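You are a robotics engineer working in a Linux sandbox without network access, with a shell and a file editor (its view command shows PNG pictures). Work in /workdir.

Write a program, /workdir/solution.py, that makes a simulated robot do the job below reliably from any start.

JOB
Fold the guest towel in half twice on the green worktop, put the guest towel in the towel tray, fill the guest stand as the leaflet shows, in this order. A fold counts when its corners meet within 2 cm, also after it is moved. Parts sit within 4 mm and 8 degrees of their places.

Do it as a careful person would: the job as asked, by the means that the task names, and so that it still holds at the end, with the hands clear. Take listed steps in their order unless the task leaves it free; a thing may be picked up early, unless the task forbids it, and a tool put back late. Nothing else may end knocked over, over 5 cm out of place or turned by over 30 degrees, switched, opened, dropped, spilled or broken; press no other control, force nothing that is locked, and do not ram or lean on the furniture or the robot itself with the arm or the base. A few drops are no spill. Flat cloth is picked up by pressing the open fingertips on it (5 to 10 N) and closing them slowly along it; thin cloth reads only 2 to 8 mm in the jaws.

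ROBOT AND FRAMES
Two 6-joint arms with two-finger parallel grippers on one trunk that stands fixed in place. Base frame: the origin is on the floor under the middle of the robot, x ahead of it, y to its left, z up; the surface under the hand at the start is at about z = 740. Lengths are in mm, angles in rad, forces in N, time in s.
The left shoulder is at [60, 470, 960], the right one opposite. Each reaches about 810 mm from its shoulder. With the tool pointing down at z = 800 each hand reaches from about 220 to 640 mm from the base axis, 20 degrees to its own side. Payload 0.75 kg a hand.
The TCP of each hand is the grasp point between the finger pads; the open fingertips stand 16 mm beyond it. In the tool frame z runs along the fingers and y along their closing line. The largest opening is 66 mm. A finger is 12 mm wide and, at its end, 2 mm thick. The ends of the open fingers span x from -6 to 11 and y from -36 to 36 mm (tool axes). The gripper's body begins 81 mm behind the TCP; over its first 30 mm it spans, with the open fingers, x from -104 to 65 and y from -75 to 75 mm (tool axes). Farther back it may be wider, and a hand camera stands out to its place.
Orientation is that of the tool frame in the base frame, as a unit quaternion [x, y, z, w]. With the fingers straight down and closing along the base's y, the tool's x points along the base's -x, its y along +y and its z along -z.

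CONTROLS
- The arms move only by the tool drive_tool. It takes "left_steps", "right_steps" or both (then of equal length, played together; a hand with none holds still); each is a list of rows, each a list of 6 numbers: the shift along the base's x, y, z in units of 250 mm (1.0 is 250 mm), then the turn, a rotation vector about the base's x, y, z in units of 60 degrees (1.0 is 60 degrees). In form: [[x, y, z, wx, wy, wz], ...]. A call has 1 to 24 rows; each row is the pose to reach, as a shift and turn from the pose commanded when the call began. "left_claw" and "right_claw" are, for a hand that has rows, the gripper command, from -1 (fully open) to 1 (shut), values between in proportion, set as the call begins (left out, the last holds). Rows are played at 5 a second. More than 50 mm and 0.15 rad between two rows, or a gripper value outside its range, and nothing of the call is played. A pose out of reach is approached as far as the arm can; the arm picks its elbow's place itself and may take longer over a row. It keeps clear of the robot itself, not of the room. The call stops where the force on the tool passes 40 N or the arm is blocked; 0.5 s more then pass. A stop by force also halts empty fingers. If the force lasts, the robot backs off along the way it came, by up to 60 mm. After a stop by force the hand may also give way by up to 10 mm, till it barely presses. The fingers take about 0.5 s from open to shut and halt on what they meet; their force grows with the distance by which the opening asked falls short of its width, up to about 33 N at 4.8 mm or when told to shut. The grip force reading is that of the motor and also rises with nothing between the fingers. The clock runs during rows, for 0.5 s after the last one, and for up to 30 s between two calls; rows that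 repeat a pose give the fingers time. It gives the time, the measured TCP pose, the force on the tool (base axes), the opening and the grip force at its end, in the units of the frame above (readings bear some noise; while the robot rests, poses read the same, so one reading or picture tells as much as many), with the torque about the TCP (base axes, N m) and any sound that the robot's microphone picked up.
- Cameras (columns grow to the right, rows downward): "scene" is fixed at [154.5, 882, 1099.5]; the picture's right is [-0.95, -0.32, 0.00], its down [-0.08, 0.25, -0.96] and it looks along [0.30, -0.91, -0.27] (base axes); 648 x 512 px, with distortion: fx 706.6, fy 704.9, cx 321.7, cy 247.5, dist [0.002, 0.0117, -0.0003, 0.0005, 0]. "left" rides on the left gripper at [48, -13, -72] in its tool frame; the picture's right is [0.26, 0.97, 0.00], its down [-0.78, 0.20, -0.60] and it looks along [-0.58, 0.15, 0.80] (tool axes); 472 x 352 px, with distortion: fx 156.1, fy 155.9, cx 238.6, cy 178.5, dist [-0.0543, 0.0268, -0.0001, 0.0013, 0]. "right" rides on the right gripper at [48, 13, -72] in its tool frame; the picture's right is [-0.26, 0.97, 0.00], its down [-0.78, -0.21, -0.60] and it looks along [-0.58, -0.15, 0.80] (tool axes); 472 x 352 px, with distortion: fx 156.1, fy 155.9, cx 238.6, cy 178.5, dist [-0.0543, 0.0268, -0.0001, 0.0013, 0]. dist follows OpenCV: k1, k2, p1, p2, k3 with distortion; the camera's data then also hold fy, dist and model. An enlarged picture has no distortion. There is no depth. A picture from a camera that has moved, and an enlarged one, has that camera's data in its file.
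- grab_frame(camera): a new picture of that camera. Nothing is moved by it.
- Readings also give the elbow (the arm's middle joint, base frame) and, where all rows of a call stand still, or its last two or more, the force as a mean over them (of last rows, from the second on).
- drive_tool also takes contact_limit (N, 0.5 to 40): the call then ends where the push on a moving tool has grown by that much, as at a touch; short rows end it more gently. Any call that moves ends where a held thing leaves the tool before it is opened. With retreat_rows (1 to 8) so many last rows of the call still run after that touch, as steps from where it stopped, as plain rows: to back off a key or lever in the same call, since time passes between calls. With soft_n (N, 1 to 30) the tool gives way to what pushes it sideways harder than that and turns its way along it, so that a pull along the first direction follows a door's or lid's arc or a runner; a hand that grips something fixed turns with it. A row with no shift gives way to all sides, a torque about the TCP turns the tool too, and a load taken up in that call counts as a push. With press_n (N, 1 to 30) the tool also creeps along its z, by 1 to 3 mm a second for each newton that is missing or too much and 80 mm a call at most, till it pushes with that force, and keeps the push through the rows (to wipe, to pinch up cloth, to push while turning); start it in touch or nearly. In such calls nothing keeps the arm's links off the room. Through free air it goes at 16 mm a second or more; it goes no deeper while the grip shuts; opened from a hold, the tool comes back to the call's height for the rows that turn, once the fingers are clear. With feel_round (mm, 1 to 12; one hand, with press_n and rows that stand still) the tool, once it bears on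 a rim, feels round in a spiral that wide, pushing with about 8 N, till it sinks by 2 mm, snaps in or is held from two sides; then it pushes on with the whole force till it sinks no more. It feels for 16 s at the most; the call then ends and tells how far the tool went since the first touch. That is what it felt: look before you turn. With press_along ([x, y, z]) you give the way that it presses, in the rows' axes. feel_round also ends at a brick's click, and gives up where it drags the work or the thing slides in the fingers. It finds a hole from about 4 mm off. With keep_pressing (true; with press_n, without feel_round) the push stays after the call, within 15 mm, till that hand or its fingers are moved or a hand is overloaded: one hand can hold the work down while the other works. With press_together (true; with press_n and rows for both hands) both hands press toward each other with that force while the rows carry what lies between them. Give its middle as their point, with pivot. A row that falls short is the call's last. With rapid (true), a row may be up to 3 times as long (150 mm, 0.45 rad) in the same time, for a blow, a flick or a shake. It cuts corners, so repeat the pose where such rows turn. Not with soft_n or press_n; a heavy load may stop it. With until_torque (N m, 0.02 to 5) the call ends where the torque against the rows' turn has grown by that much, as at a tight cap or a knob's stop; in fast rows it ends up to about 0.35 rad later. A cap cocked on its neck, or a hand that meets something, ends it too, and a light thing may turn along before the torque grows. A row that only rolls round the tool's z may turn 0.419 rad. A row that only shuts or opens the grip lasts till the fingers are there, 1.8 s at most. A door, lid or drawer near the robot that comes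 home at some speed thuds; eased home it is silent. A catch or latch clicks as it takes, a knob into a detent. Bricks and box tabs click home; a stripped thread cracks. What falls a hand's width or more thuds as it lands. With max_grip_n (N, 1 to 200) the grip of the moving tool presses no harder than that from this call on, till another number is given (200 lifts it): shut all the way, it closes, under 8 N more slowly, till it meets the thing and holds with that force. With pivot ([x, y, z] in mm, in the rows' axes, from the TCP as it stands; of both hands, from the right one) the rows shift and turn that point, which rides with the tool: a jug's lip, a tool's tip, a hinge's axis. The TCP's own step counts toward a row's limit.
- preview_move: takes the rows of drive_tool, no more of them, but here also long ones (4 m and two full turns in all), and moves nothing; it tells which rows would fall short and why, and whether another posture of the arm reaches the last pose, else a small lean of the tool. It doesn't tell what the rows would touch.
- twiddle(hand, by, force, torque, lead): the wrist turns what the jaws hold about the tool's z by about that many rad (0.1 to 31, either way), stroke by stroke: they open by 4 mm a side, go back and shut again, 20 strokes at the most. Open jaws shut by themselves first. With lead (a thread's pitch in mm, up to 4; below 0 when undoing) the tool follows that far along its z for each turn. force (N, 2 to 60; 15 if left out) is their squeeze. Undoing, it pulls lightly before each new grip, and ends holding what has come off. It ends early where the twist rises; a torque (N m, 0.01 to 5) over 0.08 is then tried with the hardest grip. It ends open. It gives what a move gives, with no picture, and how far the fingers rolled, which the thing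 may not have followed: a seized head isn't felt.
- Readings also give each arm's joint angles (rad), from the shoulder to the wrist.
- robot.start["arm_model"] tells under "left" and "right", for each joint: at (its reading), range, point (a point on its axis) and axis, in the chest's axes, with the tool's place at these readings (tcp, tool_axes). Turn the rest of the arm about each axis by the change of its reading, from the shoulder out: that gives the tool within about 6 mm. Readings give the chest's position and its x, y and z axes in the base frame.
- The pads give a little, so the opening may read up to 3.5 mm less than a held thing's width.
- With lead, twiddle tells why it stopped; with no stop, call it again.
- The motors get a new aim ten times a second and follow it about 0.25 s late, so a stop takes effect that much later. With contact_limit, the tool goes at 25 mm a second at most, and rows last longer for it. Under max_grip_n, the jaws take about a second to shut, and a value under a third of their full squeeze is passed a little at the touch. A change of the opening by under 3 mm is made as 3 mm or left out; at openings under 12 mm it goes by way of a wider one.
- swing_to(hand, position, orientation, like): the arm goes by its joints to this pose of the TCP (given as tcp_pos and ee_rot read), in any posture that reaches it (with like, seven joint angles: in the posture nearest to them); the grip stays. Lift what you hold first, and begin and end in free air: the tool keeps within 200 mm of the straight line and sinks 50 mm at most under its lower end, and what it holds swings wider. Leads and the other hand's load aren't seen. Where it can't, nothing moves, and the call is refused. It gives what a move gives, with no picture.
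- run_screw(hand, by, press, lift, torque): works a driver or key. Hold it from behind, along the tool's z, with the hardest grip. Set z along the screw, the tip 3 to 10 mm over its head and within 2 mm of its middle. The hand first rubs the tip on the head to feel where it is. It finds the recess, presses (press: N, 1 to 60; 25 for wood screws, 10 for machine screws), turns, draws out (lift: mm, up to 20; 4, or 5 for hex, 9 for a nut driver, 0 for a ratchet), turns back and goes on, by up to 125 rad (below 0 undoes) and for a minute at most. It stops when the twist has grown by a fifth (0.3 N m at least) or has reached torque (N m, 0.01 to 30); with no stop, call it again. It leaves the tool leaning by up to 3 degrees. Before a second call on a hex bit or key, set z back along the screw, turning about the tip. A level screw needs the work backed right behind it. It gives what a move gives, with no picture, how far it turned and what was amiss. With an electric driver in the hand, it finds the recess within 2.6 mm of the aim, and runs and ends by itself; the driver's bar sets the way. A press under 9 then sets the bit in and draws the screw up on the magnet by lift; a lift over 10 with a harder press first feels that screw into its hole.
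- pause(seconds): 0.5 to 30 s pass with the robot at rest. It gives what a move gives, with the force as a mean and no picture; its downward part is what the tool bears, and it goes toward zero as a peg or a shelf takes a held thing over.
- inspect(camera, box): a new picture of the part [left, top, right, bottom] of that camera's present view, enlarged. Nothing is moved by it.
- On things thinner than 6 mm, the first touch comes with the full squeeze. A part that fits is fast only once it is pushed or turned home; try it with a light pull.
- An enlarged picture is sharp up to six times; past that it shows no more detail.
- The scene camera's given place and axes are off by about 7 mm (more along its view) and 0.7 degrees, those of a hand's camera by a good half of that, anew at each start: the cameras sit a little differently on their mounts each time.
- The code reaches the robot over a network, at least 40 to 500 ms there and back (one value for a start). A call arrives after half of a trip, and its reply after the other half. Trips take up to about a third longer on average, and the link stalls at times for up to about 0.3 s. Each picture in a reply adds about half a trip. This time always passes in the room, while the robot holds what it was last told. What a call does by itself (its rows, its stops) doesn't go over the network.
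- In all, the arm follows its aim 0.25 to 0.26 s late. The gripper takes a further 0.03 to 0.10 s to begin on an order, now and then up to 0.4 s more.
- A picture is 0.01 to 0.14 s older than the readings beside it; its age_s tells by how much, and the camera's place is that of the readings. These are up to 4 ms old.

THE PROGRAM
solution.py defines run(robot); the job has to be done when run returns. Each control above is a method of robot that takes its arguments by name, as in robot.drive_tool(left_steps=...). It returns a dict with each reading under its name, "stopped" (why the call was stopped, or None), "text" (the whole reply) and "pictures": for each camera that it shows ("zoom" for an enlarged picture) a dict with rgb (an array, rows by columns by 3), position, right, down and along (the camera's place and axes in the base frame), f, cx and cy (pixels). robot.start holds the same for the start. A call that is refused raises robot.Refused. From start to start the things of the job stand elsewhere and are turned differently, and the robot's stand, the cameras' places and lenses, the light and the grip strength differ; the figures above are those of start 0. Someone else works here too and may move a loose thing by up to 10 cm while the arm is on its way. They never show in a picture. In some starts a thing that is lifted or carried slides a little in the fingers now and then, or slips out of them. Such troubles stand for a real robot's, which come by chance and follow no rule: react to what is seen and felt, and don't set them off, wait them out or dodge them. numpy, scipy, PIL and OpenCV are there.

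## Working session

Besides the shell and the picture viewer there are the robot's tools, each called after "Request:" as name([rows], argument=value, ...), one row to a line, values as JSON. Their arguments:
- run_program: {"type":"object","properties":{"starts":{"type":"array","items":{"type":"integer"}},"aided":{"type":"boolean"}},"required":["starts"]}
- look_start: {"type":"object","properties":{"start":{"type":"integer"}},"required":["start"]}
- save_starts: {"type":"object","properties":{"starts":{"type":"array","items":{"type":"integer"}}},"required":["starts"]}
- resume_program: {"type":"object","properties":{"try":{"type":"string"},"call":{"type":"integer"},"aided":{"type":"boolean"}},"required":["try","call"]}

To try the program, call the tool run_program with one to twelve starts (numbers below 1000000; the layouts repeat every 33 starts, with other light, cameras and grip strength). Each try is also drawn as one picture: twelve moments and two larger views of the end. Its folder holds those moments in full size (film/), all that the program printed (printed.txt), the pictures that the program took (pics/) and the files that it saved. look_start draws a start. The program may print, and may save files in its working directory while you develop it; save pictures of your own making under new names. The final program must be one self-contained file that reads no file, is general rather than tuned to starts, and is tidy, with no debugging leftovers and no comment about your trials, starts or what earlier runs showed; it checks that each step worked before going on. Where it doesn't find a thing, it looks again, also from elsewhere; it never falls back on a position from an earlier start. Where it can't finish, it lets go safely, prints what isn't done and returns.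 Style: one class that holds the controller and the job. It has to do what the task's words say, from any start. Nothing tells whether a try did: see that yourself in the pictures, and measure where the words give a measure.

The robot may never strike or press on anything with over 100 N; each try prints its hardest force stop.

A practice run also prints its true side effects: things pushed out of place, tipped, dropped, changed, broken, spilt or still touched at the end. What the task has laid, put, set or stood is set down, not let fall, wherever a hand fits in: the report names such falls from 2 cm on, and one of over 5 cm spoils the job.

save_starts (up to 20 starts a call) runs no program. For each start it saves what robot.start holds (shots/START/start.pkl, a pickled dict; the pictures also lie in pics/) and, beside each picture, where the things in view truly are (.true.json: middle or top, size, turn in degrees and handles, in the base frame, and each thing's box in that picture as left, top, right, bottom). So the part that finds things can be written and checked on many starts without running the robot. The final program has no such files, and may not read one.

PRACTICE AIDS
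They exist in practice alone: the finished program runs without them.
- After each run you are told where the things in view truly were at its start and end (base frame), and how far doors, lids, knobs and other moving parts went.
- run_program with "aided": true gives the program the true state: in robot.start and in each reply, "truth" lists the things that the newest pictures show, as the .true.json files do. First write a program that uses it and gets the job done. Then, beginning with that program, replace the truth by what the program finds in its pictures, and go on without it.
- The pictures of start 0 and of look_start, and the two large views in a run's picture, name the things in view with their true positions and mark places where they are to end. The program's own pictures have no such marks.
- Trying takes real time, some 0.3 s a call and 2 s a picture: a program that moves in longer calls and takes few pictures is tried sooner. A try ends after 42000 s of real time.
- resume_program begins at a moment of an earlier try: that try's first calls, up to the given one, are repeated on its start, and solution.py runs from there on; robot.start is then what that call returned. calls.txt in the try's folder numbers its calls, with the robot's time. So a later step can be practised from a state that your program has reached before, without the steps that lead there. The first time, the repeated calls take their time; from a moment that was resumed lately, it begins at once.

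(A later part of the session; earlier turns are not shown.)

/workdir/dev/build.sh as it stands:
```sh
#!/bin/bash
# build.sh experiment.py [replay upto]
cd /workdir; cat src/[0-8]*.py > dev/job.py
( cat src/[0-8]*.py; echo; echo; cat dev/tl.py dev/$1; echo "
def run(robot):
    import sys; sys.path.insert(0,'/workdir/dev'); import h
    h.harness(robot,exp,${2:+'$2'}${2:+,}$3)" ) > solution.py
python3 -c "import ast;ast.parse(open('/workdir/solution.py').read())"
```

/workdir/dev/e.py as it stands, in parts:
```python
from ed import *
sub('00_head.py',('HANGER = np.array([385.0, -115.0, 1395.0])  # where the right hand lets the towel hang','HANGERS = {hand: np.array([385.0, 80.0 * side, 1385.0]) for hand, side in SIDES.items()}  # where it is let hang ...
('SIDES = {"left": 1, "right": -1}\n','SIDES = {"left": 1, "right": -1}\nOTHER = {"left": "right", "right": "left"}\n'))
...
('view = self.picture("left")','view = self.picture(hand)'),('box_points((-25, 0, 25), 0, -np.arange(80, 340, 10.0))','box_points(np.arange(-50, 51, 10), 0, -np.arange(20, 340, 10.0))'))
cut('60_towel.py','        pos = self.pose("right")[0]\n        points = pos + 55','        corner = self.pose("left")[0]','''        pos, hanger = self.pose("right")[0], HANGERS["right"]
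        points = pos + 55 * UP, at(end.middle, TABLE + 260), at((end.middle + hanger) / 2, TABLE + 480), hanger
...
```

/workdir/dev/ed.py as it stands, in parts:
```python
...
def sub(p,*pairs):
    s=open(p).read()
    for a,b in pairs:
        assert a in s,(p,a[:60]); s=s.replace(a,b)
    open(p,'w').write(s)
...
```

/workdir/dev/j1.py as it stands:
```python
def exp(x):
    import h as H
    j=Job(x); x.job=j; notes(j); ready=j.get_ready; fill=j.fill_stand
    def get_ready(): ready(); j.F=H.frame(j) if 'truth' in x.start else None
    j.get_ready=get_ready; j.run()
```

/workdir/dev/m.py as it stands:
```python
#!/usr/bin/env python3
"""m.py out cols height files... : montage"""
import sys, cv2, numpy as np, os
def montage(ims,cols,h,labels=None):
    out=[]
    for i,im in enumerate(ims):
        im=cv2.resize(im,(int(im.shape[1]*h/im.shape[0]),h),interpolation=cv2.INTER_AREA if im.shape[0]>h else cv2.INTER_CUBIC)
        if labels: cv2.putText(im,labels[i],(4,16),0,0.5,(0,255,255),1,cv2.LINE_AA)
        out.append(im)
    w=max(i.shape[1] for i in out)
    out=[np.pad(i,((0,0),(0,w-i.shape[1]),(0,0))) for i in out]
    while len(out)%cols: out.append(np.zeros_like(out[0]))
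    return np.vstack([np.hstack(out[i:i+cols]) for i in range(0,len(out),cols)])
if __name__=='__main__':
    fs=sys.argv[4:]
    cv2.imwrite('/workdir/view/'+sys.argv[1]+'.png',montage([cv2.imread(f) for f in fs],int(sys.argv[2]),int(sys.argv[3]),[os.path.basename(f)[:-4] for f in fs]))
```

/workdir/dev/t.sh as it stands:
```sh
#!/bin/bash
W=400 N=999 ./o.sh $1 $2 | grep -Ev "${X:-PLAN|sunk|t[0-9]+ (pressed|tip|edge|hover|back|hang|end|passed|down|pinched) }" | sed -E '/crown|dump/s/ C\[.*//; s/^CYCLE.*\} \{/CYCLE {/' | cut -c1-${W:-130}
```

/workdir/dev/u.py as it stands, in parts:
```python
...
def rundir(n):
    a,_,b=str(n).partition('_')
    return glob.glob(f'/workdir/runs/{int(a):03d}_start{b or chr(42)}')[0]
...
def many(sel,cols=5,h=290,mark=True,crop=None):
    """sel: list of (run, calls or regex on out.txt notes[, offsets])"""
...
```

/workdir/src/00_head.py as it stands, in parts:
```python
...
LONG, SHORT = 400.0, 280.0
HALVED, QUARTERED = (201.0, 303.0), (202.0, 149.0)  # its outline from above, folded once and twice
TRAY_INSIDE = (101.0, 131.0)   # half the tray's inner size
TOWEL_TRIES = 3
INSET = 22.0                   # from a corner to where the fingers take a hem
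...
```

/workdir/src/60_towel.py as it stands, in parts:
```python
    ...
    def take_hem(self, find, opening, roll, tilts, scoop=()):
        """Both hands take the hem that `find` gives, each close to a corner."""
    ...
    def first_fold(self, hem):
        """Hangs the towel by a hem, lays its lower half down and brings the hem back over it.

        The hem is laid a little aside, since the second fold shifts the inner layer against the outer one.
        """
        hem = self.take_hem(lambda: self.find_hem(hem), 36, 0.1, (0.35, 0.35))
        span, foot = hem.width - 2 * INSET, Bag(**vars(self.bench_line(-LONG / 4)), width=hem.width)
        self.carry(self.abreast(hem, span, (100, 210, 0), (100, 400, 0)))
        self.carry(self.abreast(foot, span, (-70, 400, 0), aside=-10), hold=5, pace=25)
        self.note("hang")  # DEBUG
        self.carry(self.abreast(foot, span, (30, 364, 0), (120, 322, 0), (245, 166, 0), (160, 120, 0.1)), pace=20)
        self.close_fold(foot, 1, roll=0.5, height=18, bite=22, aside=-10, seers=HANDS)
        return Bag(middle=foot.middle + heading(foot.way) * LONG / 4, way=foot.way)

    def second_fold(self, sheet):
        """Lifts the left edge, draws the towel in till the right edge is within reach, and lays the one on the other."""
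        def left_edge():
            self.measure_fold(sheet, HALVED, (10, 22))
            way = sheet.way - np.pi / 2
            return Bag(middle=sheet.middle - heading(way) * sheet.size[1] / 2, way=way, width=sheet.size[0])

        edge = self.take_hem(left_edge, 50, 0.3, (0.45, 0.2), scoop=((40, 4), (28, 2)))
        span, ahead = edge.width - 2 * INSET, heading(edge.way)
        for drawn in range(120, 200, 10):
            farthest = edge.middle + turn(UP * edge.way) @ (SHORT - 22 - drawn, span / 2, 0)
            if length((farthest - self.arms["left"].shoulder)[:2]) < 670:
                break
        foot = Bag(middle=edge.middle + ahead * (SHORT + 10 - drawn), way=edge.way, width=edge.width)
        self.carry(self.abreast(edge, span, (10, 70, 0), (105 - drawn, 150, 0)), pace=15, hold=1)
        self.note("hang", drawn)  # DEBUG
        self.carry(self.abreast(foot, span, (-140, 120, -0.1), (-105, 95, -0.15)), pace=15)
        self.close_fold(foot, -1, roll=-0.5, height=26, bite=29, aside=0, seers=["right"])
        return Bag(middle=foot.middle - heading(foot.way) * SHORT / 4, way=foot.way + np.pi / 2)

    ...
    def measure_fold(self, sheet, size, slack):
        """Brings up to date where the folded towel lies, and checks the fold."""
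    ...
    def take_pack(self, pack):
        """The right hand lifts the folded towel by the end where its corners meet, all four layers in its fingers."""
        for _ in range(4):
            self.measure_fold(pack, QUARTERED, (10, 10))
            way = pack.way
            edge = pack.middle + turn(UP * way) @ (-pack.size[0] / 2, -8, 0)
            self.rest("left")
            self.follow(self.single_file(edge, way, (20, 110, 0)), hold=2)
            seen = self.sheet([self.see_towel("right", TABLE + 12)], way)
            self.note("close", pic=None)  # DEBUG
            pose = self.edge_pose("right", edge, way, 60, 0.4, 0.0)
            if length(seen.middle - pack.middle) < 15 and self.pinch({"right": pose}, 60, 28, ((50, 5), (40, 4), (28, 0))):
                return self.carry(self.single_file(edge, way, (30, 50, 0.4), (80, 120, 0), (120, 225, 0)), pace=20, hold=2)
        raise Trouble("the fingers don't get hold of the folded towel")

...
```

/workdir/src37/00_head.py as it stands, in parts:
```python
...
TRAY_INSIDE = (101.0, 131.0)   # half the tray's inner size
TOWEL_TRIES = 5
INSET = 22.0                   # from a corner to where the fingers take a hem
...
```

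View /workdir/view/a.png

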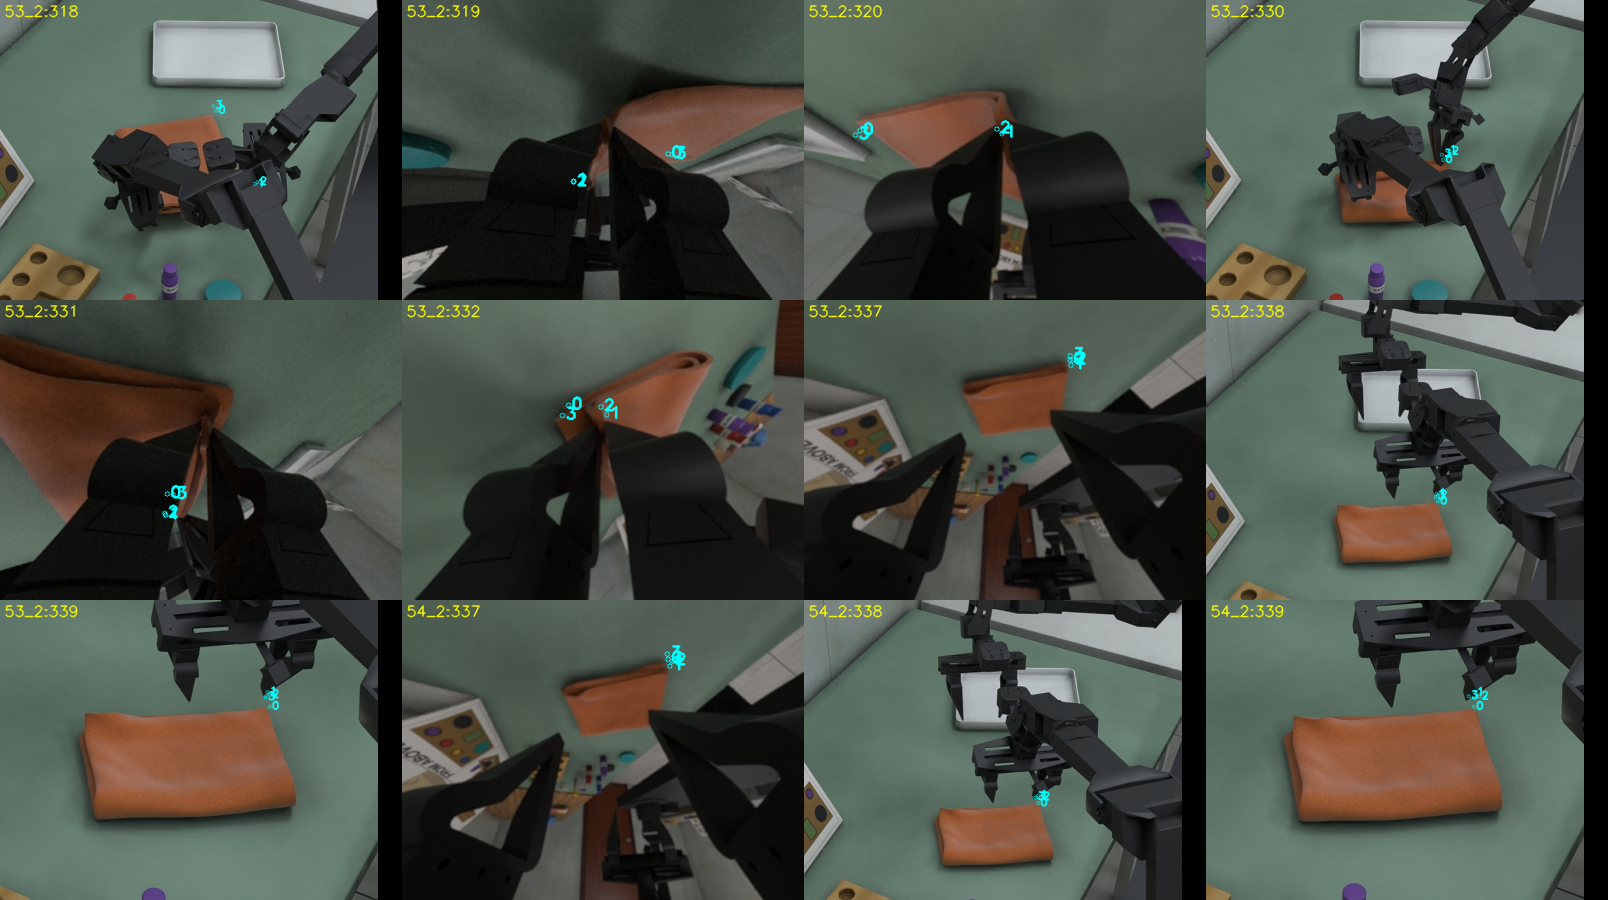

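```bash
cd /workdir/dev; python3 - <<'E'
from ed import *
sub('60_towel.py',
("self.take_hem(left_edge, 50, 0.3, (0.45, 0.2), scoop=((40, 4), (28, 2)))","self.take_hem(left_edge, 44, 0.3, (0.45, 0.2), scoop=((36, 4), (26, 5), (14, 5)))"),
("height=26, bite=29, aside=0,","height=26, bite=29, aside=-2,"),
("(-70, 400, 0), aside=-10)","(-70, 400, 0), aside=-8)"),
("bite=22, aside=-10,","bite=22, aside=-8,"),
("self.measure_fold(pack, QUARTERED, (10, 10))","self.measure_fold(pack, QUARTERED, (11, 10))"))
sub('00_head.py',("(201.0, 303.0), (202.0, 149.0)","(201.0, 301.0), (204.0, 145.0)"),("TOWEL_TRIES = 3","TOWEL_TRIES = 5"))
E
./build.sh j1.py; cp ../solution.py sol55.py
```

```text
(no output)
```

Request:
run_program(starts=[35,36,37,45,46,47], aided=true)

```text
start 35: the program ran to its end; ended at 896 s after 552 calls; force stops 0; side effects: none; picture: runs/055_start35/film.png
truly, at the start (base frame, mm): guest towel middle [461.0, -57.0, 763.0], its own corners [[373.0, -38.0, 743.0], [450.0, -124.0, 743.0], [573.0, -151.0, 743.0], [384.0, -25.0, 770.0]], 24% lying open; green worktop top [620.0, -25.0, 740.0], turned -95.0 degrees; towel tray top [550.0, -430.0, 744.0], turned -68.0 degrees; cotton pot middle [507.0, 516.0, 761.0], turned -97.0 degrees; guest tumbler middle [439.0, 387.0, 776.0], turned 172.0 degrees; wrapped guest soap middle [489.0, 176.0, 754.0], turned -27.0 degrees; blue miniature middle [361.0, 386.0, 777.0], turned -118.0 degrees; yellow miniature middle [453.0, 458.0, 777.0], turned 13.0 degrees; red miniature middle [432.0, 164.0, 777.0], turned 4.0 degrees; purple miniature middle [371.0, 38.0, 777.0], turned -26.0 degrees; pot lid middle [351.0, 284.0, 747.0], turned 122.0 degrees; tumbler cover middle [325.0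, 139.0, 747.0], turned -111.0 degrees; guest stand middle [586.0, 324.0, 751.0], turned -95.0 degrees
truly, at the end (base frame, mm): guest towel middle [547.0, -427.0, 756.0], its own corners [[475.0, -515.0, 764.0], [487.0, -520.0, 747.0], [488.0, -526.0, 753.0], [477.0, -527.0, 757.0]], 27% lying open; green worktop top [620.0, -25.0, 740.0], turned -95.0 degrees; towel tray top [550.0, -430.0, 744.0], turned -68.0 degrees; cotton pot middle [554.0, 254.0, 769.0], turned -104.0 degrees; guest tumbler middle [564.0, 392.0, 784.0], turned 175.0 degrees; wrapped guest soap middle [559.0, 321.0, 762.0], turned 86.0 degrees; blue miniature middle [632.0, 398.0, 785.0], turned -131.0 degrees; yellow miniature middle [627.0, 347.0, 785.0], turned 129.0 degrees; red miniature middle [623.0, 295.0, 785.0], turned 117.0 degrees; purple miniature middle [619.0, 242.0, 785.0], turned 96.0 degrees; pot lid middle [554.0, 253.0, 787.0], turned 96.0 degrees; tumbler cover middle [564.0, 391.0, 817.0], turned -160.0 degrees; towel tray middle [550.0, -430.0, 752.0], turned -68.0 degrees; guest stand middle [586.0, 324.0, 751.0], turned -94.0 degrees

start 36: the program ran to its end; ended at 920 s after 554 calls; force stops 0; side effects: none; picture: runs/055_start36/film.png
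truly, at the start (base frame, mm): guest towel middle [350.0, -191.0, 764.0], its own corners [[278.0, -198.0, 743.0], [363.0, -254.0, 743.0], [498.0, -218.0, 743.0], [274.0, -187.0, 797.0]], 23% lying open; green worktop top [558.0, -110.0, 740.0], turned -88.0 degrees; towel tray top [482.0, -489.0, 744.0], turned -69.0 degrees; cotton pot middle [273.0, 176.0, 761.0], turned 0.0 degrees; guest tumbler middle [331.0, 344.0, 776.0], turned -80.0 degrees; wrapped guest soap middle [565.0, -67.0, 754.0], turned -83.0 degrees; yellow miniature middle [381.0, 426.0, 777.0], turned -95.0 degrees; red miniature middle [386.0, 219.0, 777.0], turned 82.0 degrees; purple miniature middle [293.0, 44.0, 777.0], turned 64.0 degrees; pot lid middle [272.0, -59.0, 747.0], turned 155.0 degrees; tumbler cover middle [476.0, -47.0, 747.0], turned -95.0 degrees; guest stand middle [485.0, 232.0, 751.0], turned -88.0 degrees; leaflet middle [747.0, 59.0, 873.0], turned -97.0 degrees
truly, at the end (base frame, mm): guest towel middle [484.0, -476.0, 756.0], its own corners [[418.0, -562.0, 767.0], [421.0, -575.0, 747.0], [428.0, -580.0, 756.0], [424.0, -574.0, 760.0]], 27% lying open; towel tray top [482.0, -489.0, 744.0], turned -69.0 degrees; cotton pot middle [466.0, 156.0, 769.0], turned 31.0 degrees; guest tumbler middle [460.0, 297.0, 784.0], turned -100.0 degrees; wrapped guest soap middle [465.0, 225.0, 762.0], turned -88.0 degrees; blue miniature middle [528.0, 309.0, 785.0], turned 24.0 degrees; yellow miniature middle [529.0, 256.0, 785.0], turned 3.0 degrees; red miniature middle [531.0, 205.0, 785.0], turned -144.0 degrees; purple miniature middle [533.0, 153.0, 785.0], turned -176.0 degrees; pot lid middle [466.0, 156.0, 787.0], turned 82.0 degrees; tumbler cover middle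 [460.0, 296.0, 817.0], turned 71.0 degrees; towel tray middle [482.0, -489.0, 752.0], turned -69.0 degrees; guest stand middle [491.0, 230.0, 751.0], turned -88.0 degrees

start 37: the program ran to its end; ended at 1102 s after 690 calls; force stops 0; side effects: none; picture: runs/055_start37/film.png
truly, at the start (base frame, mm): guest towel middle [474.0, -171.0, 764.0], its own corners [[396.0, -208.0, 743.0], [502.0, -227.0, 743.0], [617.0, -169.0, 743.0], [404.0, -200.0, 793.0]], 23% lying open; green worktop top [607.0, -73.0, 740.0], turned -90.0 degrees; towel tray top [499.0, -496.0, 744.0], turned -59.0 degrees; cotton pot middle [292.0, 43.0, 761.0], turned 37.0 degrees; guest tumbler middle [488.0, 435.0, 776.0], turned 45.0 degrees; wrapped guest soap middle [406.0, 27.0, 754.0], turned -135.0 degrees; blue miniature middle [322.0, 257.0, 777.0], turned -44.0 degrees; yellow miniature middle [310.0, 111.0, 777.0], turned 1.0 degrees; red miniature middle [548.0, 43.0, 777.0], turned 83.0 degrees; purple miniature middle [450.0, 335.0, 777.0], turned 93.0 degrees; pot lid middle [419.0, 261.0, 747.0], turned -15.0 degrees; tumbler cover middle [404.0, 144.0, 747.0], turned 151.0 degrees; guest stand middle [545.0, 272.0, 751.0], turned -90.0 degrees; towel tray middle [499.0, -496.0, 752.0], turned -59.0 degrees
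truly, at the end (base frame, mm): guest towel middle [499.0, -487.0, 756.0], its own corners [[444.0, -581.0, 764.0], [446.0, -585.0, 747.0], [450.0, -598.0, 753.0], [444.0, -593.0, 759.0]], 28% lying open; green worktop top [607.0, -73.0, 740.0], turned -90.0 degrees; towel tray top [499.0, -496.0, 744.0], turned -59.0 degrees; cotton pot middle [524.0, 197.0, 769.0], turned 48.0 degrees; guest tumbler middle [526.0, 337.0, 784.0], turned 34.0 degrees; wrapped guest soap middle [525.0, 265.0, 762.0], turned -90.0 degrees; blue miniature middle [591.0, 347.0, 785.0], turned -13.0 degrees; yellow miniature middle [591.0, 296.0, 785.0], turned 162.0 degrees; red miniature middle [591.0, 243.0, 785.0], turned 146.0 degrees; purple miniature middle [590.0, 191.0, 785.0], turned 130.0 degrees; pot lid middle [525.0, 197.0, 787.0], turned -16.0 degrees; tumbler cover middle [526.0, 337.0, 817.0], turned -147.0 degrees; towel tray middle [499.0, -496.0, 752.0], turned -59.0 degrees; guest stand middle [551.0, 270.0, 751.0], turned -90.0 degrees

start 45: the program ran to its end; ended at 1885 s after 1072 calls; force stops 0; side effects: none; picture: runs/055_start45/film.png
truly, at the start (base frame, mm): guest towel middle [522.0, -143.0, 764.0], its own corners [[445.0, -191.0, 743.0], [547.0, -199.0, 743.0], [674.0, -144.0, 743.0], [441.0, -168.0, 782.0]], 23% lying open; green worktop top [618.0, -61.0, 740.0], turned -86.0 degrees; towel tray top [570.0, -503.0, 744.0], turned -91.0 degrees; cotton pot middle [407.0, 178.0, 761.0], turned 84.0 degrees; guest tumbler middle [348.0, 439.0, 776.0], turned 110.0 degrees; wrapped guest soap middle [516.0, -10.0, 754.0], turned -125.0 degrees; blue miniature middle [521.0, 139.0, 777.0], turned -39.0 degrees;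 yellow miniature middle [358.0, 352.0, 777.0], turned -67.0 degrees; red miniature middle [517.0, 63.0, 777.0], turned -172.0 degrees; purple miniature middle [313.0, 272.0, 777.0], turned -44.0 degrees; pot lid middle [357.0, 53.0, 747.0], turned 145.0 degrees; tumbler cover middle [398.0, 273.0, 747.0], turned 10.0 degrees; guest stand middle [534.0, 279.0, 751.0], turned -86.0 degrees
truly, at the end (base frame, mm): guest towel middle [488.0, -108.0, 756.0], its own corners [[405.0, -188.0, 744.0], [362.0, -209.0, 747.0], [489.0, -16.0, 750.0], [520.0, -11.0, 743.0]], 29% lying open; green worktop top [618.0, -61.0, 740.0], turned -86.0 degrees; towel tray top [570.0, -503.0, 744.0], turned -91.0 degrees; cotton pot middle [547.0, 447.0, 761.0], turned 133.0 degrees; guest tumbler middle [429.0, 474.0, 776.0], turned 113.0 degrees; wrapped guest soap middle [610.0, 513.0, 754.0], turned -86.0 degrees; blue miniature middle [323.0, 207.0, 777.0], turned -36.0 degrees; yellow miniature middle [358.0, 352.0, 777.0], turned -67.0 degrees; red miniature middle [451.0, 431.0, 777.0], turned -159.0 degrees; purple miniature middle [313.0, 272.0, 777.0], turned -44.0 degrees; pot lid middle [322.0, 526.0, 747.0], turned 154.0 degrees; tumbler cover middle [398.0, 273.0, 747.0], turned 10.0 degrees; guest stand middle [534.0, 279.0, 751.0], turned -86.0 degrees; towel tray middle [570.0, -503.0, 752.0], turned -91.0 degrees

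start 46: the program ran to its end; ended at 841 s after 594 calls; force stops 0; side effects: none; picture: runs/055_start46/film.png
truly, at the start (base frame, mm): guest towel middle [526.0, -65.0, 764.0], its own corners [[439.0, -71.0, 743.0], [530.0, -128.0, 743.0], [669.0, -106.0, 743.0], [451.0, -52.0, 793.0]], 22% lying open; green worktop top [635.0, -13.0, 740.0], turned -84.0 degrees; towel tray top [533.0, -426.0, 744.0], turned -75.0 degrees; cotton pot middle [420.0, 552.0, 761.0], turned 41.0 degrees; guest tumbler middle [337.0, 380.0, 776.0], turned 130.0 degrees; wrapped guest soap middle [498.0, 28.0, 754.0], turned -79.0 degrees; blue miniature middle [501.0, 521.0, 777.0], turned -132.0 degrees; yellow miniature middle [560.0, 64.0, 777.0], turned -8.0 degrees; red miniature middle [433.0, 347.0, 777.0], turned -16.0 degrees; purple miniature middle [347.0, 543.0, 777.0], turned 172.0 degrees; pot lid middle [400.0, 184.0, 747.0], turned 20.0 degrees; tumbler cover middle [352.0, 18.0, 747.0], turned 141.0 degrees; guest stand middle [540.0, 325.0, 751.0], turned -84.0 degrees
truly, at the end (base frame, mm): guest towel middle [527.0, -423.0, 756.0], its own corners [[447.0, -508.0, 758.0], [449.0, -512.0, 752.0], [446.0, -502.0, 747.0], [444.0, -498.0, 766.0]], 27% lying open; towel tray top [533.0, -426.0, 744.0], turned -75.0 degrees; cotton pot middle [524.0, 250.0, 769.0], turned -19.0 degrees; guest tumbler middle [511.0, 389.0, 784.0], turned 149.0 degrees; wrapped guest soap middle [518.0, 317.0, 762.0], turned -84.0 degrees; blue miniature middle [575.0, 407.0, 785.0], turned -145.0 degrees; yellow miniature middle [580.0, 354.0, 785.0], turned 126.0 degrees; red miniature middle [586.0, 303.0, 785.0], turned -4.0 degrees; purple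 miniature middle [590.0, 251.0, 785.0], turned -112.0 degrees; pot lid middle [524.0, 250.0, 787.0], turned 35.0 degrees; tumbler cover middle [512.0, 390.0, 817.0], turned -165.0 degrees; towel tray middle [533.0, -426.0, 752.0], turned -75.0 degrees; guest stand middle [543.0, 325.0, 751.0], turned -84.0 degrees

start 47: the program ran to its end; ended at 949 s after 630 calls; force stops 1, the hardest at 40 N; side effects: none; picture: runs/055_start47/film.png
truly, at the start (base frame, mm): guest towel middle [505.0, -153.0, 764.0], its own corners [[419.0, -134.0, 743.0], [492.0, -215.0, 743.0], [624.0, -237.0, 743.0], [432.0, -121.0, 789.0]], 23% lying open; green worktop top [624.0, -47.0, 740.0], turned -94.0 degrees; towel tray top [473.0, -384.0, 744.0], turned -85.0 degrees; cotton pot middle [448.0, 397.0, 761.0], turned 57.0 degrees; guest tumbler middle [327.0, 248.0, 776.0], turned 176.0 degrees; wrapped guest soap middle [587.0, 59.0, 754.0], turned -108.0 degrees; blue miniature middle [494.0, 144.0, 777.0], turned -106.0 degrees; yellow miniature middle [327.0, 153.0, 777.0], turned -177.0 degrees; red miniature middle [327.0, 425.0, 777.0], turned 93.0 degrees; purple miniature middle [408.0, 302.0, 777.0], turned 169.0 degrees; pot lid middle [420.0, 128.0, 747.0], turned -172.0 degrees; tumbler cover middle [427.0, 223.0, 747.0], turned -85.0 degrees; guest stand middle [587.0, 301.0, 751.0], turned -94.0 degrees; towel tray middle [473.0, -384.0, 752.0], turned -85.0 degrees
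truly, at the end (base frame, mm): guest towel middle [523.0, -11.0, 751.0], its own corners [[622.0, -121.0, 750.0], [591.0, 70.0, 751.0], [455.0, 38.0, 743.0], [477.0, -181.0, 743.0]], 50% lying open; green worktop top [624.0, -47.0, 740.0], turned -94.0 degrees; towel tray top [473.0, -384.0, 744.0], turned -85.0 degrees; cotton pot middle [448.0, 397.0, 761.0], turned 57.0 degrees; guest tumbler middle [327.0, 248.0, 776.0], turned 176.0 degrees; blue miniature middle [491.0, 461.0, 777.0], turned -68.0 degrees; yellow miniature middle [348.0, 333.0, 777.0], turned -165.0 degrees; red miniature middle [327.0, 425.0, 777.0], turned 93.0 degrees; purple miniature middle [408.0, 302.0, 777.0], turned 169.0 degrees; pot lid middle [415.0, 475.0, 747.0], turned -162.0 degrees; tumbler cover middle [427.0, 223.0, 747.0], turned -85.0 degrees; towel tray middle [473.0, -384.0, 752.0], turned -85.0 degrees; guest stand middle [587.0, 301.0, 751.0], turned -94.0 degrees
```

```bash
cd /workdir/dev; ./tt.sh 55 | grep -v '^ *PLAN\|sunk\|^ *$' | cut -c1-420; python3 fs.py 55
```

```text
055_start35
  393 414 cr@152 [220, 316] dump@172 sh@208 [202,294] e15 sh@245 [205,142] e15 st@273 [200,144] e17 
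 Trying again: the stand wasn't where it had been
 Trying again: the tumbler cover has turned in the fingers
 FINAL 549 ['purple miniature']
 FINAL 551 []
 The job is done.
055_start36
  413 426 cr@181 [189, 355] dump@201 S@232 S@233 S@237 sh@244 [200,299] e10 STOP@257slipr sh@281 [209,145] e23 st@309 [204,143] e21 
 FINAL 551 ['pot lid']
 FINAL 553 []
 The job is done.
055_start37
  379 432x 450x 434 cr@213 [337] !232 the towel's lowest point isn't to be made out 
  343x 345 422x 419 cr@335 [333] 462 cr@370 [198, 355] dump@390 sh@426 [205,299] e13 STOP@438slipr sh@462 [209,141] e20 st@490 [202,148] e17 
 FINAL 689 []
 The job is done.
055_start45
  424x 418 422 cr@192 [337, 188] dump@213 !213 the towel's hem doesn't lie flat 
  !248 the hanging towel isn't to be seen 
  345 441 cr@326 [344] 422 cr@361 [380] 360 388x 349 427x 419x 416 cr@484 [333] 360 423x 410x 390 428x 409 cr@603 [351] !613 the towel doesn't open out 
  378 407 cr@682 [326] 430 cr@717 [] cr@720 [] 417 cr@745 [] cr@748 [] 423 cr@773 [] cr@776 [] !776 the towel doesn't open out 
  324 411 cr@851 [328] 376 365x 363x 336 427x 406 cr@971 [334] 438 cr@1007 [338] 356 437 cr@1063 [] cr@1066 [] !1066 the towel doesn't open out 
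 Not done: folding the towel and putting it in the tray; filling the stand
055_start46STOP@70slipl 
 Trying again: stopped in row 10 (left hand): the held thing left the tool; the commanded pose is now the measured one
  391 412 cr@152 [182, 322] dump@174 !174 the towel's hem doesn't lie flat 
  309 413 cr@245 [191, 292] S@257 dump@267 sh@303 [202,298] e11 STOP@315slipr sh@339 [207,143] e12 st@367 [201,142] e15 
 FINAL 593 []
 The job is done.
055_start47
  425 470 cr@147 [368, 200] dump@167 !199 the lower corners don't lie flat 
  294 434 cr@271 [344] 358 435 cr@328 [] cr@331 [] 444 cr@356 [460] cr@359 [461] 445 cr@384 [] cr@387 [] !387 the towel doesn't open out 
  S@422 347 463x 440x !477 the towel's lowest point isn't to be made out 
  360 STOP@524 row 3 (left hand): the force on the tool passed its limit a  
  S@552 453 461x 430 cr@608 [352, 187] dump@628 !628 the towel's hem doesn't lie flat 
 Not done: folding the towel and putting it in the tray; filling the stand
55_35:208 [202,294] L[-8,-13,4] R[-3,-8,6] | sh:245 [205,142] [[-2,-9],[-9,-4],[0,6]] z23 | st:273 [200,144] [[6,0],[3,-12],[-9,-10]] z17
55_36:244 [200,299] L[0,-10,6] R[4,-7,12] | sh:281 [209,145] [[3,-5],[-5,4],[-4,18]] z20 | st:309 [204,143] [[8,4],[1,3],[-13,3]] z20
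55_37:426 [205,299] L[-8,-11,2] R[-5,-9,6] | sh:462 [209,141] [[-5,-8],[-6,0],[3,11]] z18 | st:490 [202,148] [[12,-4],[6,-6],[-5,0]] z17
55_46:303 [202,298] L[0,-11,12] R[-2,-9,5] | sh:339 [207,143] [[-3,-8],[-4,-3],[0,4]] z19 | st:367 [201,142] [[10,1],[6,-1],[-5,-1]] z19
fold1 [[-3.9, -11.3, 6.0], [-1.5, -8.3, 7.2]] [[4.0, 1.1, 3.7], [3.4, 0.9, 2.8]]
fold2 [[-1.8, -7.3, 6.5], [-5.8, -0.5, 12.0], [-0.1, 9.8, 20.0]] [[2.9, 1.7, 0.9], [1.9, 3.2, 1.0], [2.5, 5.2, 1.9]]
```

```bash
cd /workdir/dev; grep -h 'crown' ../runs/055_start4[57]/out.txt | cut -c1-190; python3 -c "
from u import *
many([('55_45',[192,326,361,484,603,682,717,745,773,851,971,1007,1063]),('55_47',[147,271,328,356,384,608])],5,260)"
```

```text
192 t319 crown [[337,2.5],[188,4.1],[462,7.9]] C[[134,196,102],[0,77,5],[-4,-254,4],[-87,-63,5]]
326 t566 crown [[344,4.4],[196,6.7]] C[[129,179,81],[2,60,5],[-38,-265,16],[-55,-98,6]]
361 t634 crown [[380,2.5],[151,12]] C[[9,93,3],[87,184,66],[-128,-85,3],[60,-266,22]]
484 t842 crown [[333,2.7]] C[[31,99,5],[137,205,96],[-100,-43,3],[75,-246,23]]
603 t1034 crown [[351,2.6],[167,3.3],[446,10]] C[[11,94,3],[131,193,50],[-96,-74,3],[-11,-235,8]]
682 t1174 crown [[326,2.7],[167,2.7],[443,8.1]] C[[14,98,3],[136,199,92],[-83,-50,3],[-8,-232,4]]
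717 t1242 crown [] C[[128,182,47],[7,103,3],[46,-263,17],[-88,-86,3]]
720 t1246 crown [] C[[128,182,47],[7,103,3],[46,-263,17],[-88,-86,3]]
745 t1298 crown [] C[[138,182,54],[34,80,7],[63,-269,29],[-39,-103,4]]
748 t1302 crown [] C[[138,182,54],[34,80,7],[63,-269,29],[-39,-103,4]]
773 t1354 crown [[387,7.1],[161,13]] C[[137,179,53],[40,69,3],[61,-271,29],[-25,-112,3]]
776 t1357 crown [] C[[137,179,53],[40,69,3],[61,-271,29],[-25,-112,3]]
851 t1495 crown [[328,3.9],[165,6.1]] C[[48,-261,18],[-68,-67,15],[131,195,71],[18,94,8]]
971 t1691 crown [[334,2.8],[145,5.8],[430,7.4]] C[[-84,-63,7],[-7,-224,8],[38,106,3],[123,200,52]]
1007 t1759 crown [[338,2.2]] C[[88,-269,16],[-81,-67,4],[138,197,87],[5,98,3]]
1063 t1858 crown [] C[[48,-271,9],[-53,-74,3],[132,188,94],[61,-29,2]]
1066 t1861 crown [] C[[48,-271,9],[-53,-74,3],[132,188,94],[61,-29,2]]
147 t210 crown [[368,2.9],[200,4.5]] C[[127,174,86],[-15,66,8],[42,-291,4],[-96,-104,5]]
271 t388 crown [[344,2.4]] C[[-106,-62,4],[45,-275,25],[30,3,8],[128,174,85]]
328 t475 crown [[379,5.9],[456,9.8],[145,12]] C[[-54,-123,3],[-11,-245,3],[142,61,3],[129,178,77]]
331 t477 crown [[378,5.2],[432,7.0],[457,9.0]] C[[-54,-123,3],[-11,-245,3],[142,61,3],[129,178,77]]
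356 t523 crown [[460,3.2],[378,6.0],[137,9.6]] C[[-56,-125,3],[-7,-253,6],[136,58,3],[134,178,75]]
359 t526 crown [[461,3.3],[429,5.5],[376,5.9]] C[[-56,-125,3],[-7,-253,6],[136,58,3],[134,178,75]]
384 t571 crown [[378,8.2]] C[[-89,-88,3],[29,-263,6],[33,89,3],[135,176,76]]
387 t574 crown [] C[[-89,-88,3],[29,-263,6],[33,89,3],[135,176,76]]
608 t909 crown [[352,2.9],[187,3.5]] C[[-21,111,12],[127,177,123],[-75,-94,3],[61,-269,5]]
```

View /workdir/view/a.png

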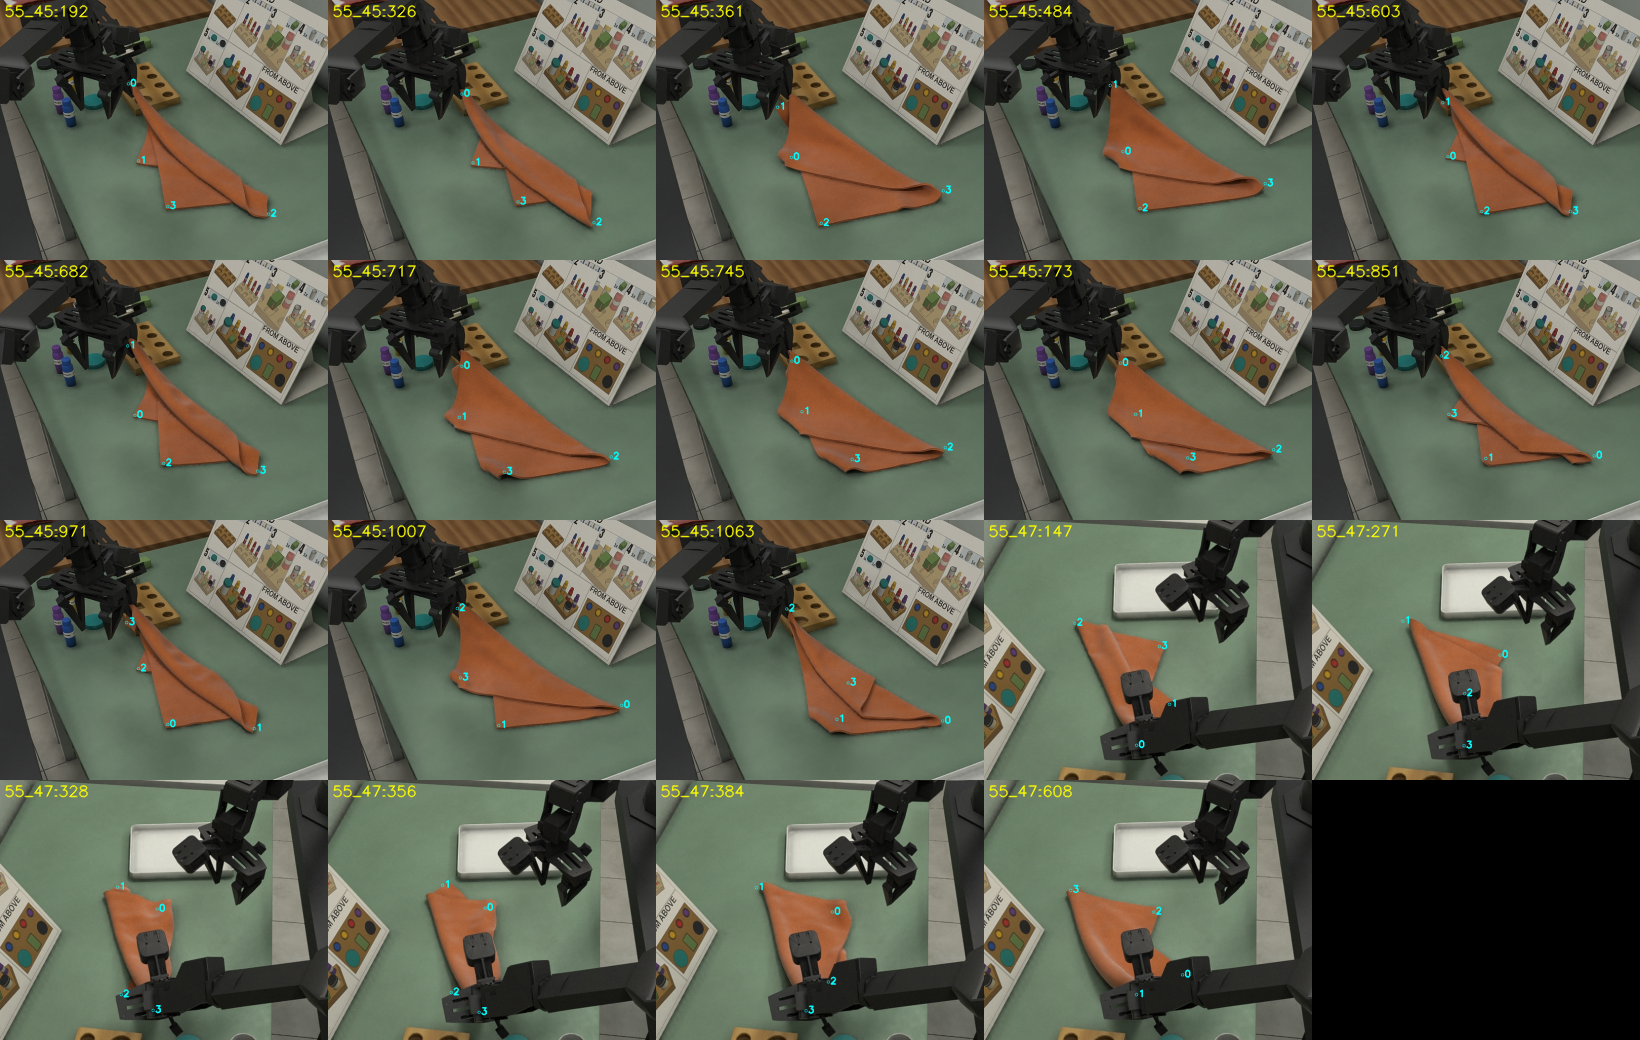

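```bash
cd /workdir/dev; sed -n '/^192 t319/,/^213/p' ../runs/055_start45/out.txt | cut -c1-200; sed -n '/^152 t/,/^174/p' ../runs/055_start46/out.txt | cut -c1-200;  sed -n '/^147 t/,/^TROUBLE 199/p;/^608 t/,/^628/p' ../runs/055_start47/out.txt | cut -c1-200; cat > sv.py <<'E'
"""sv.py tags run:a:b ..."""
import sys,re
from u import *
L=[]
for a in sys.argv[2:]:
    r,lo,hi=a.split(':'); ks=[]
    for k,tag in re.findall(r'(\d+) t\d+ (%s)'%sys.argv[1],open(rundir(r)+'/out.txt').read()):
        k=int(k)
        if int(lo)<=k<=int(hi): ks+=[k-2,k-1,k] if tag in('pinched','missed','took','end') else [k]
    L.append((r,ks))
many(L,int(os.environ.get('C',5)),int(os.environ.get('H',260)))
E
grep -n "import" u.py | head -3; python3 sv.py 'crown|edge|dump' 55_45:190:213 55_46:150:174 55_47:140:199 55_47:600:630 55_35:150:175
```

```text
192 t319 crown [[337,2.5],[188,4.1],[462,7.9]] C[[134,196,102],[0,77,5],[-4,-254,4],[-87,-63,5]]
197 t330 pressed [[-1.9,-1.3,-0.6]]
202 t333 pinched  l1.9{0:[8,0,-18]} r4.2{1:[16,1,9]}
205 t341 edge  C[[-176,139,442],[-178,-127,426],[-159,-81,57],[-113,121,156]]
213 t355 dump [[[464,89],6.0],[[656,5],9.0],[[642,71],9.3],[[644,-124],9.4],[[628,93],16],[[468,-180],17]] C[[73,124,7],[98,-135,21],[-46,-87,3],[91,137,5]]
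152 t228 crown [[182,2.7],[322,4.2]] C[[135,198,88],[-1,87,6],[1,-251,7],[-37,-84,5]]
158 t238 pressed [[-3.1,-2.7,0.3]]
163 t242 pinched  l0.8{0:[18,-3,-10]} r4.1{1:[15,-1,9]}
166 t249 edge  C[[-183,140,432],[-179,-129,431],[-183,-53,67],[-166,-96,184]]
174 t262 dump [[[454,-82],4.2],[[454,-83],3.0],[[678,-84],3.3],[[618,-118],13]] C[[77,139,9],[54,-124,6],[-54,0,9],[46,-94,3]]
147 t210 crown [[368,2.9],[200,4.5]] C[[127,174,86],[-15,66,8],[42,-291,4],[-96,-104,5]]
151 t218 pressed [[2.0,0.2,1.5]]
156 t221 pinched  l1.3{0:[-2,-0,3]} r2.9{1:[14,1,-3]}
159 t229 edge  C[[-179,120,437],[-180,-137,445],[-137,-145,58],[-151,119,95]]
167 t242 dump [[[385,48],2.6],[[490,93],9.7],[[616,115],11],[[386,49],3.9],[[702,-60],4.1],[[461,-211],6.2]] C[[76,90,21],[66,-135,15],[-102,-136,4],[-24,126,4]]
171 t246 hover [[-28,127],[-109,-120]] C[[76,90,21],[66,-135,15],[-102,-136,4],[-24,126,4]]
177 t255 pressed [[0.2,0.5,-2.1],[1.3,1.1,0.8]]
182 t258 pinched  l3.8{3:[18,-9,12]} r4.9{2:[33,8,5]}
185 t266 hang  C[[-206,72,30],[-154,-188,69],[-175,-153,408],[-184,120,393]]
191 t275 back [[-64,120],[-61,-160]] C[[-68,116,6],[-60,-159,7],[-29,-150,59],[-32,123,62]]
195 t277 back [[-64,120],[-61,-159]] C[[-67,117,6],[-59,-158,7],[-2,-154,68],[-5,118,73]]
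199 t280 back [[-64,120],None] C[[-68,116,6],[-59,-158,7],[21,-152,81],[18,120,90]]
TROUBLE 199 Mishap: the lower corners don't lie flat
608 t909 crown [[352,2.9],[187,3.5]] C[[-21,111,12],[127,177,123],[-75,-94,3],[61,-269,5]]
612 t916 pressed [[-0.2,-1,1.2]]
617 t920 pinched  l1.3{1:[-21,-0,-24]} r4.0{0:[21,4,6]}
620 t928 edge  C[[-178,-137,430],[-178,108,468],[-69,27,101],[-129,-110,58]]
628 t941 dump [[[472,-205],9.0],[[635,-133],11],[[613,91],11],[[684,-44],4.3],[[456,-189],4.7],[[625,-113],16]] C[[72,-146,10],[155,29,11],[25,80,3],[-81,-112,3]]
1:import pickle, numpy as np, cv2, glob, json, sys
2:from scipy.spatial.transform import Rotation as Rot
3:from m import montageTraceback (most recent call last):
  File "/workdir/dev/sv.py", line 11, in <module>
    many(L,int(os.environ.get('C',5)),int(os.environ.get('H',260)))
               ^^
NameError: name 'os' is not defined. Did you mean: 'ks'? Or did you forget to import 'os'?
```

View /workdir/view/a.png

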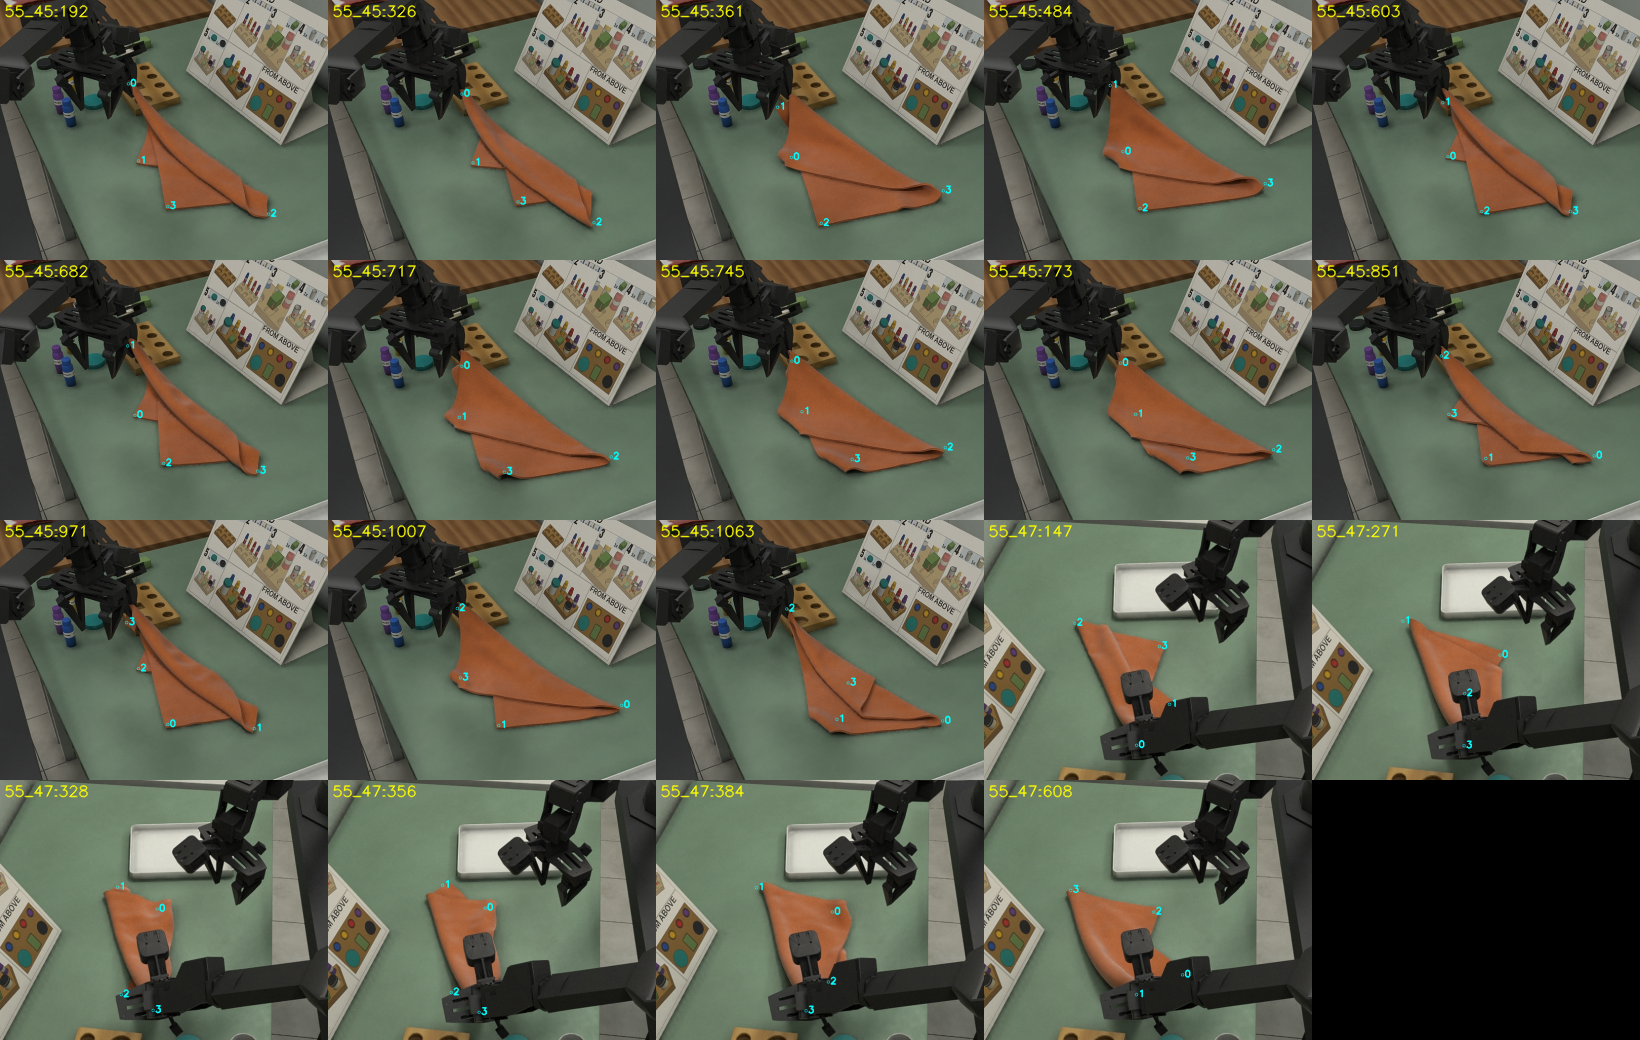

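```bash
cd /workdir/dev; sed -i 's/^import sys,re/import sys,re,os/' sv.py; C=6 H=230 python3 sv.py 'crown|edge|dump' 55_45:190:213 55_46:150:174 55_47:140:199 55_47:600:630 55_35:150:175 55_36:180:202
```

```text
(no output)
```

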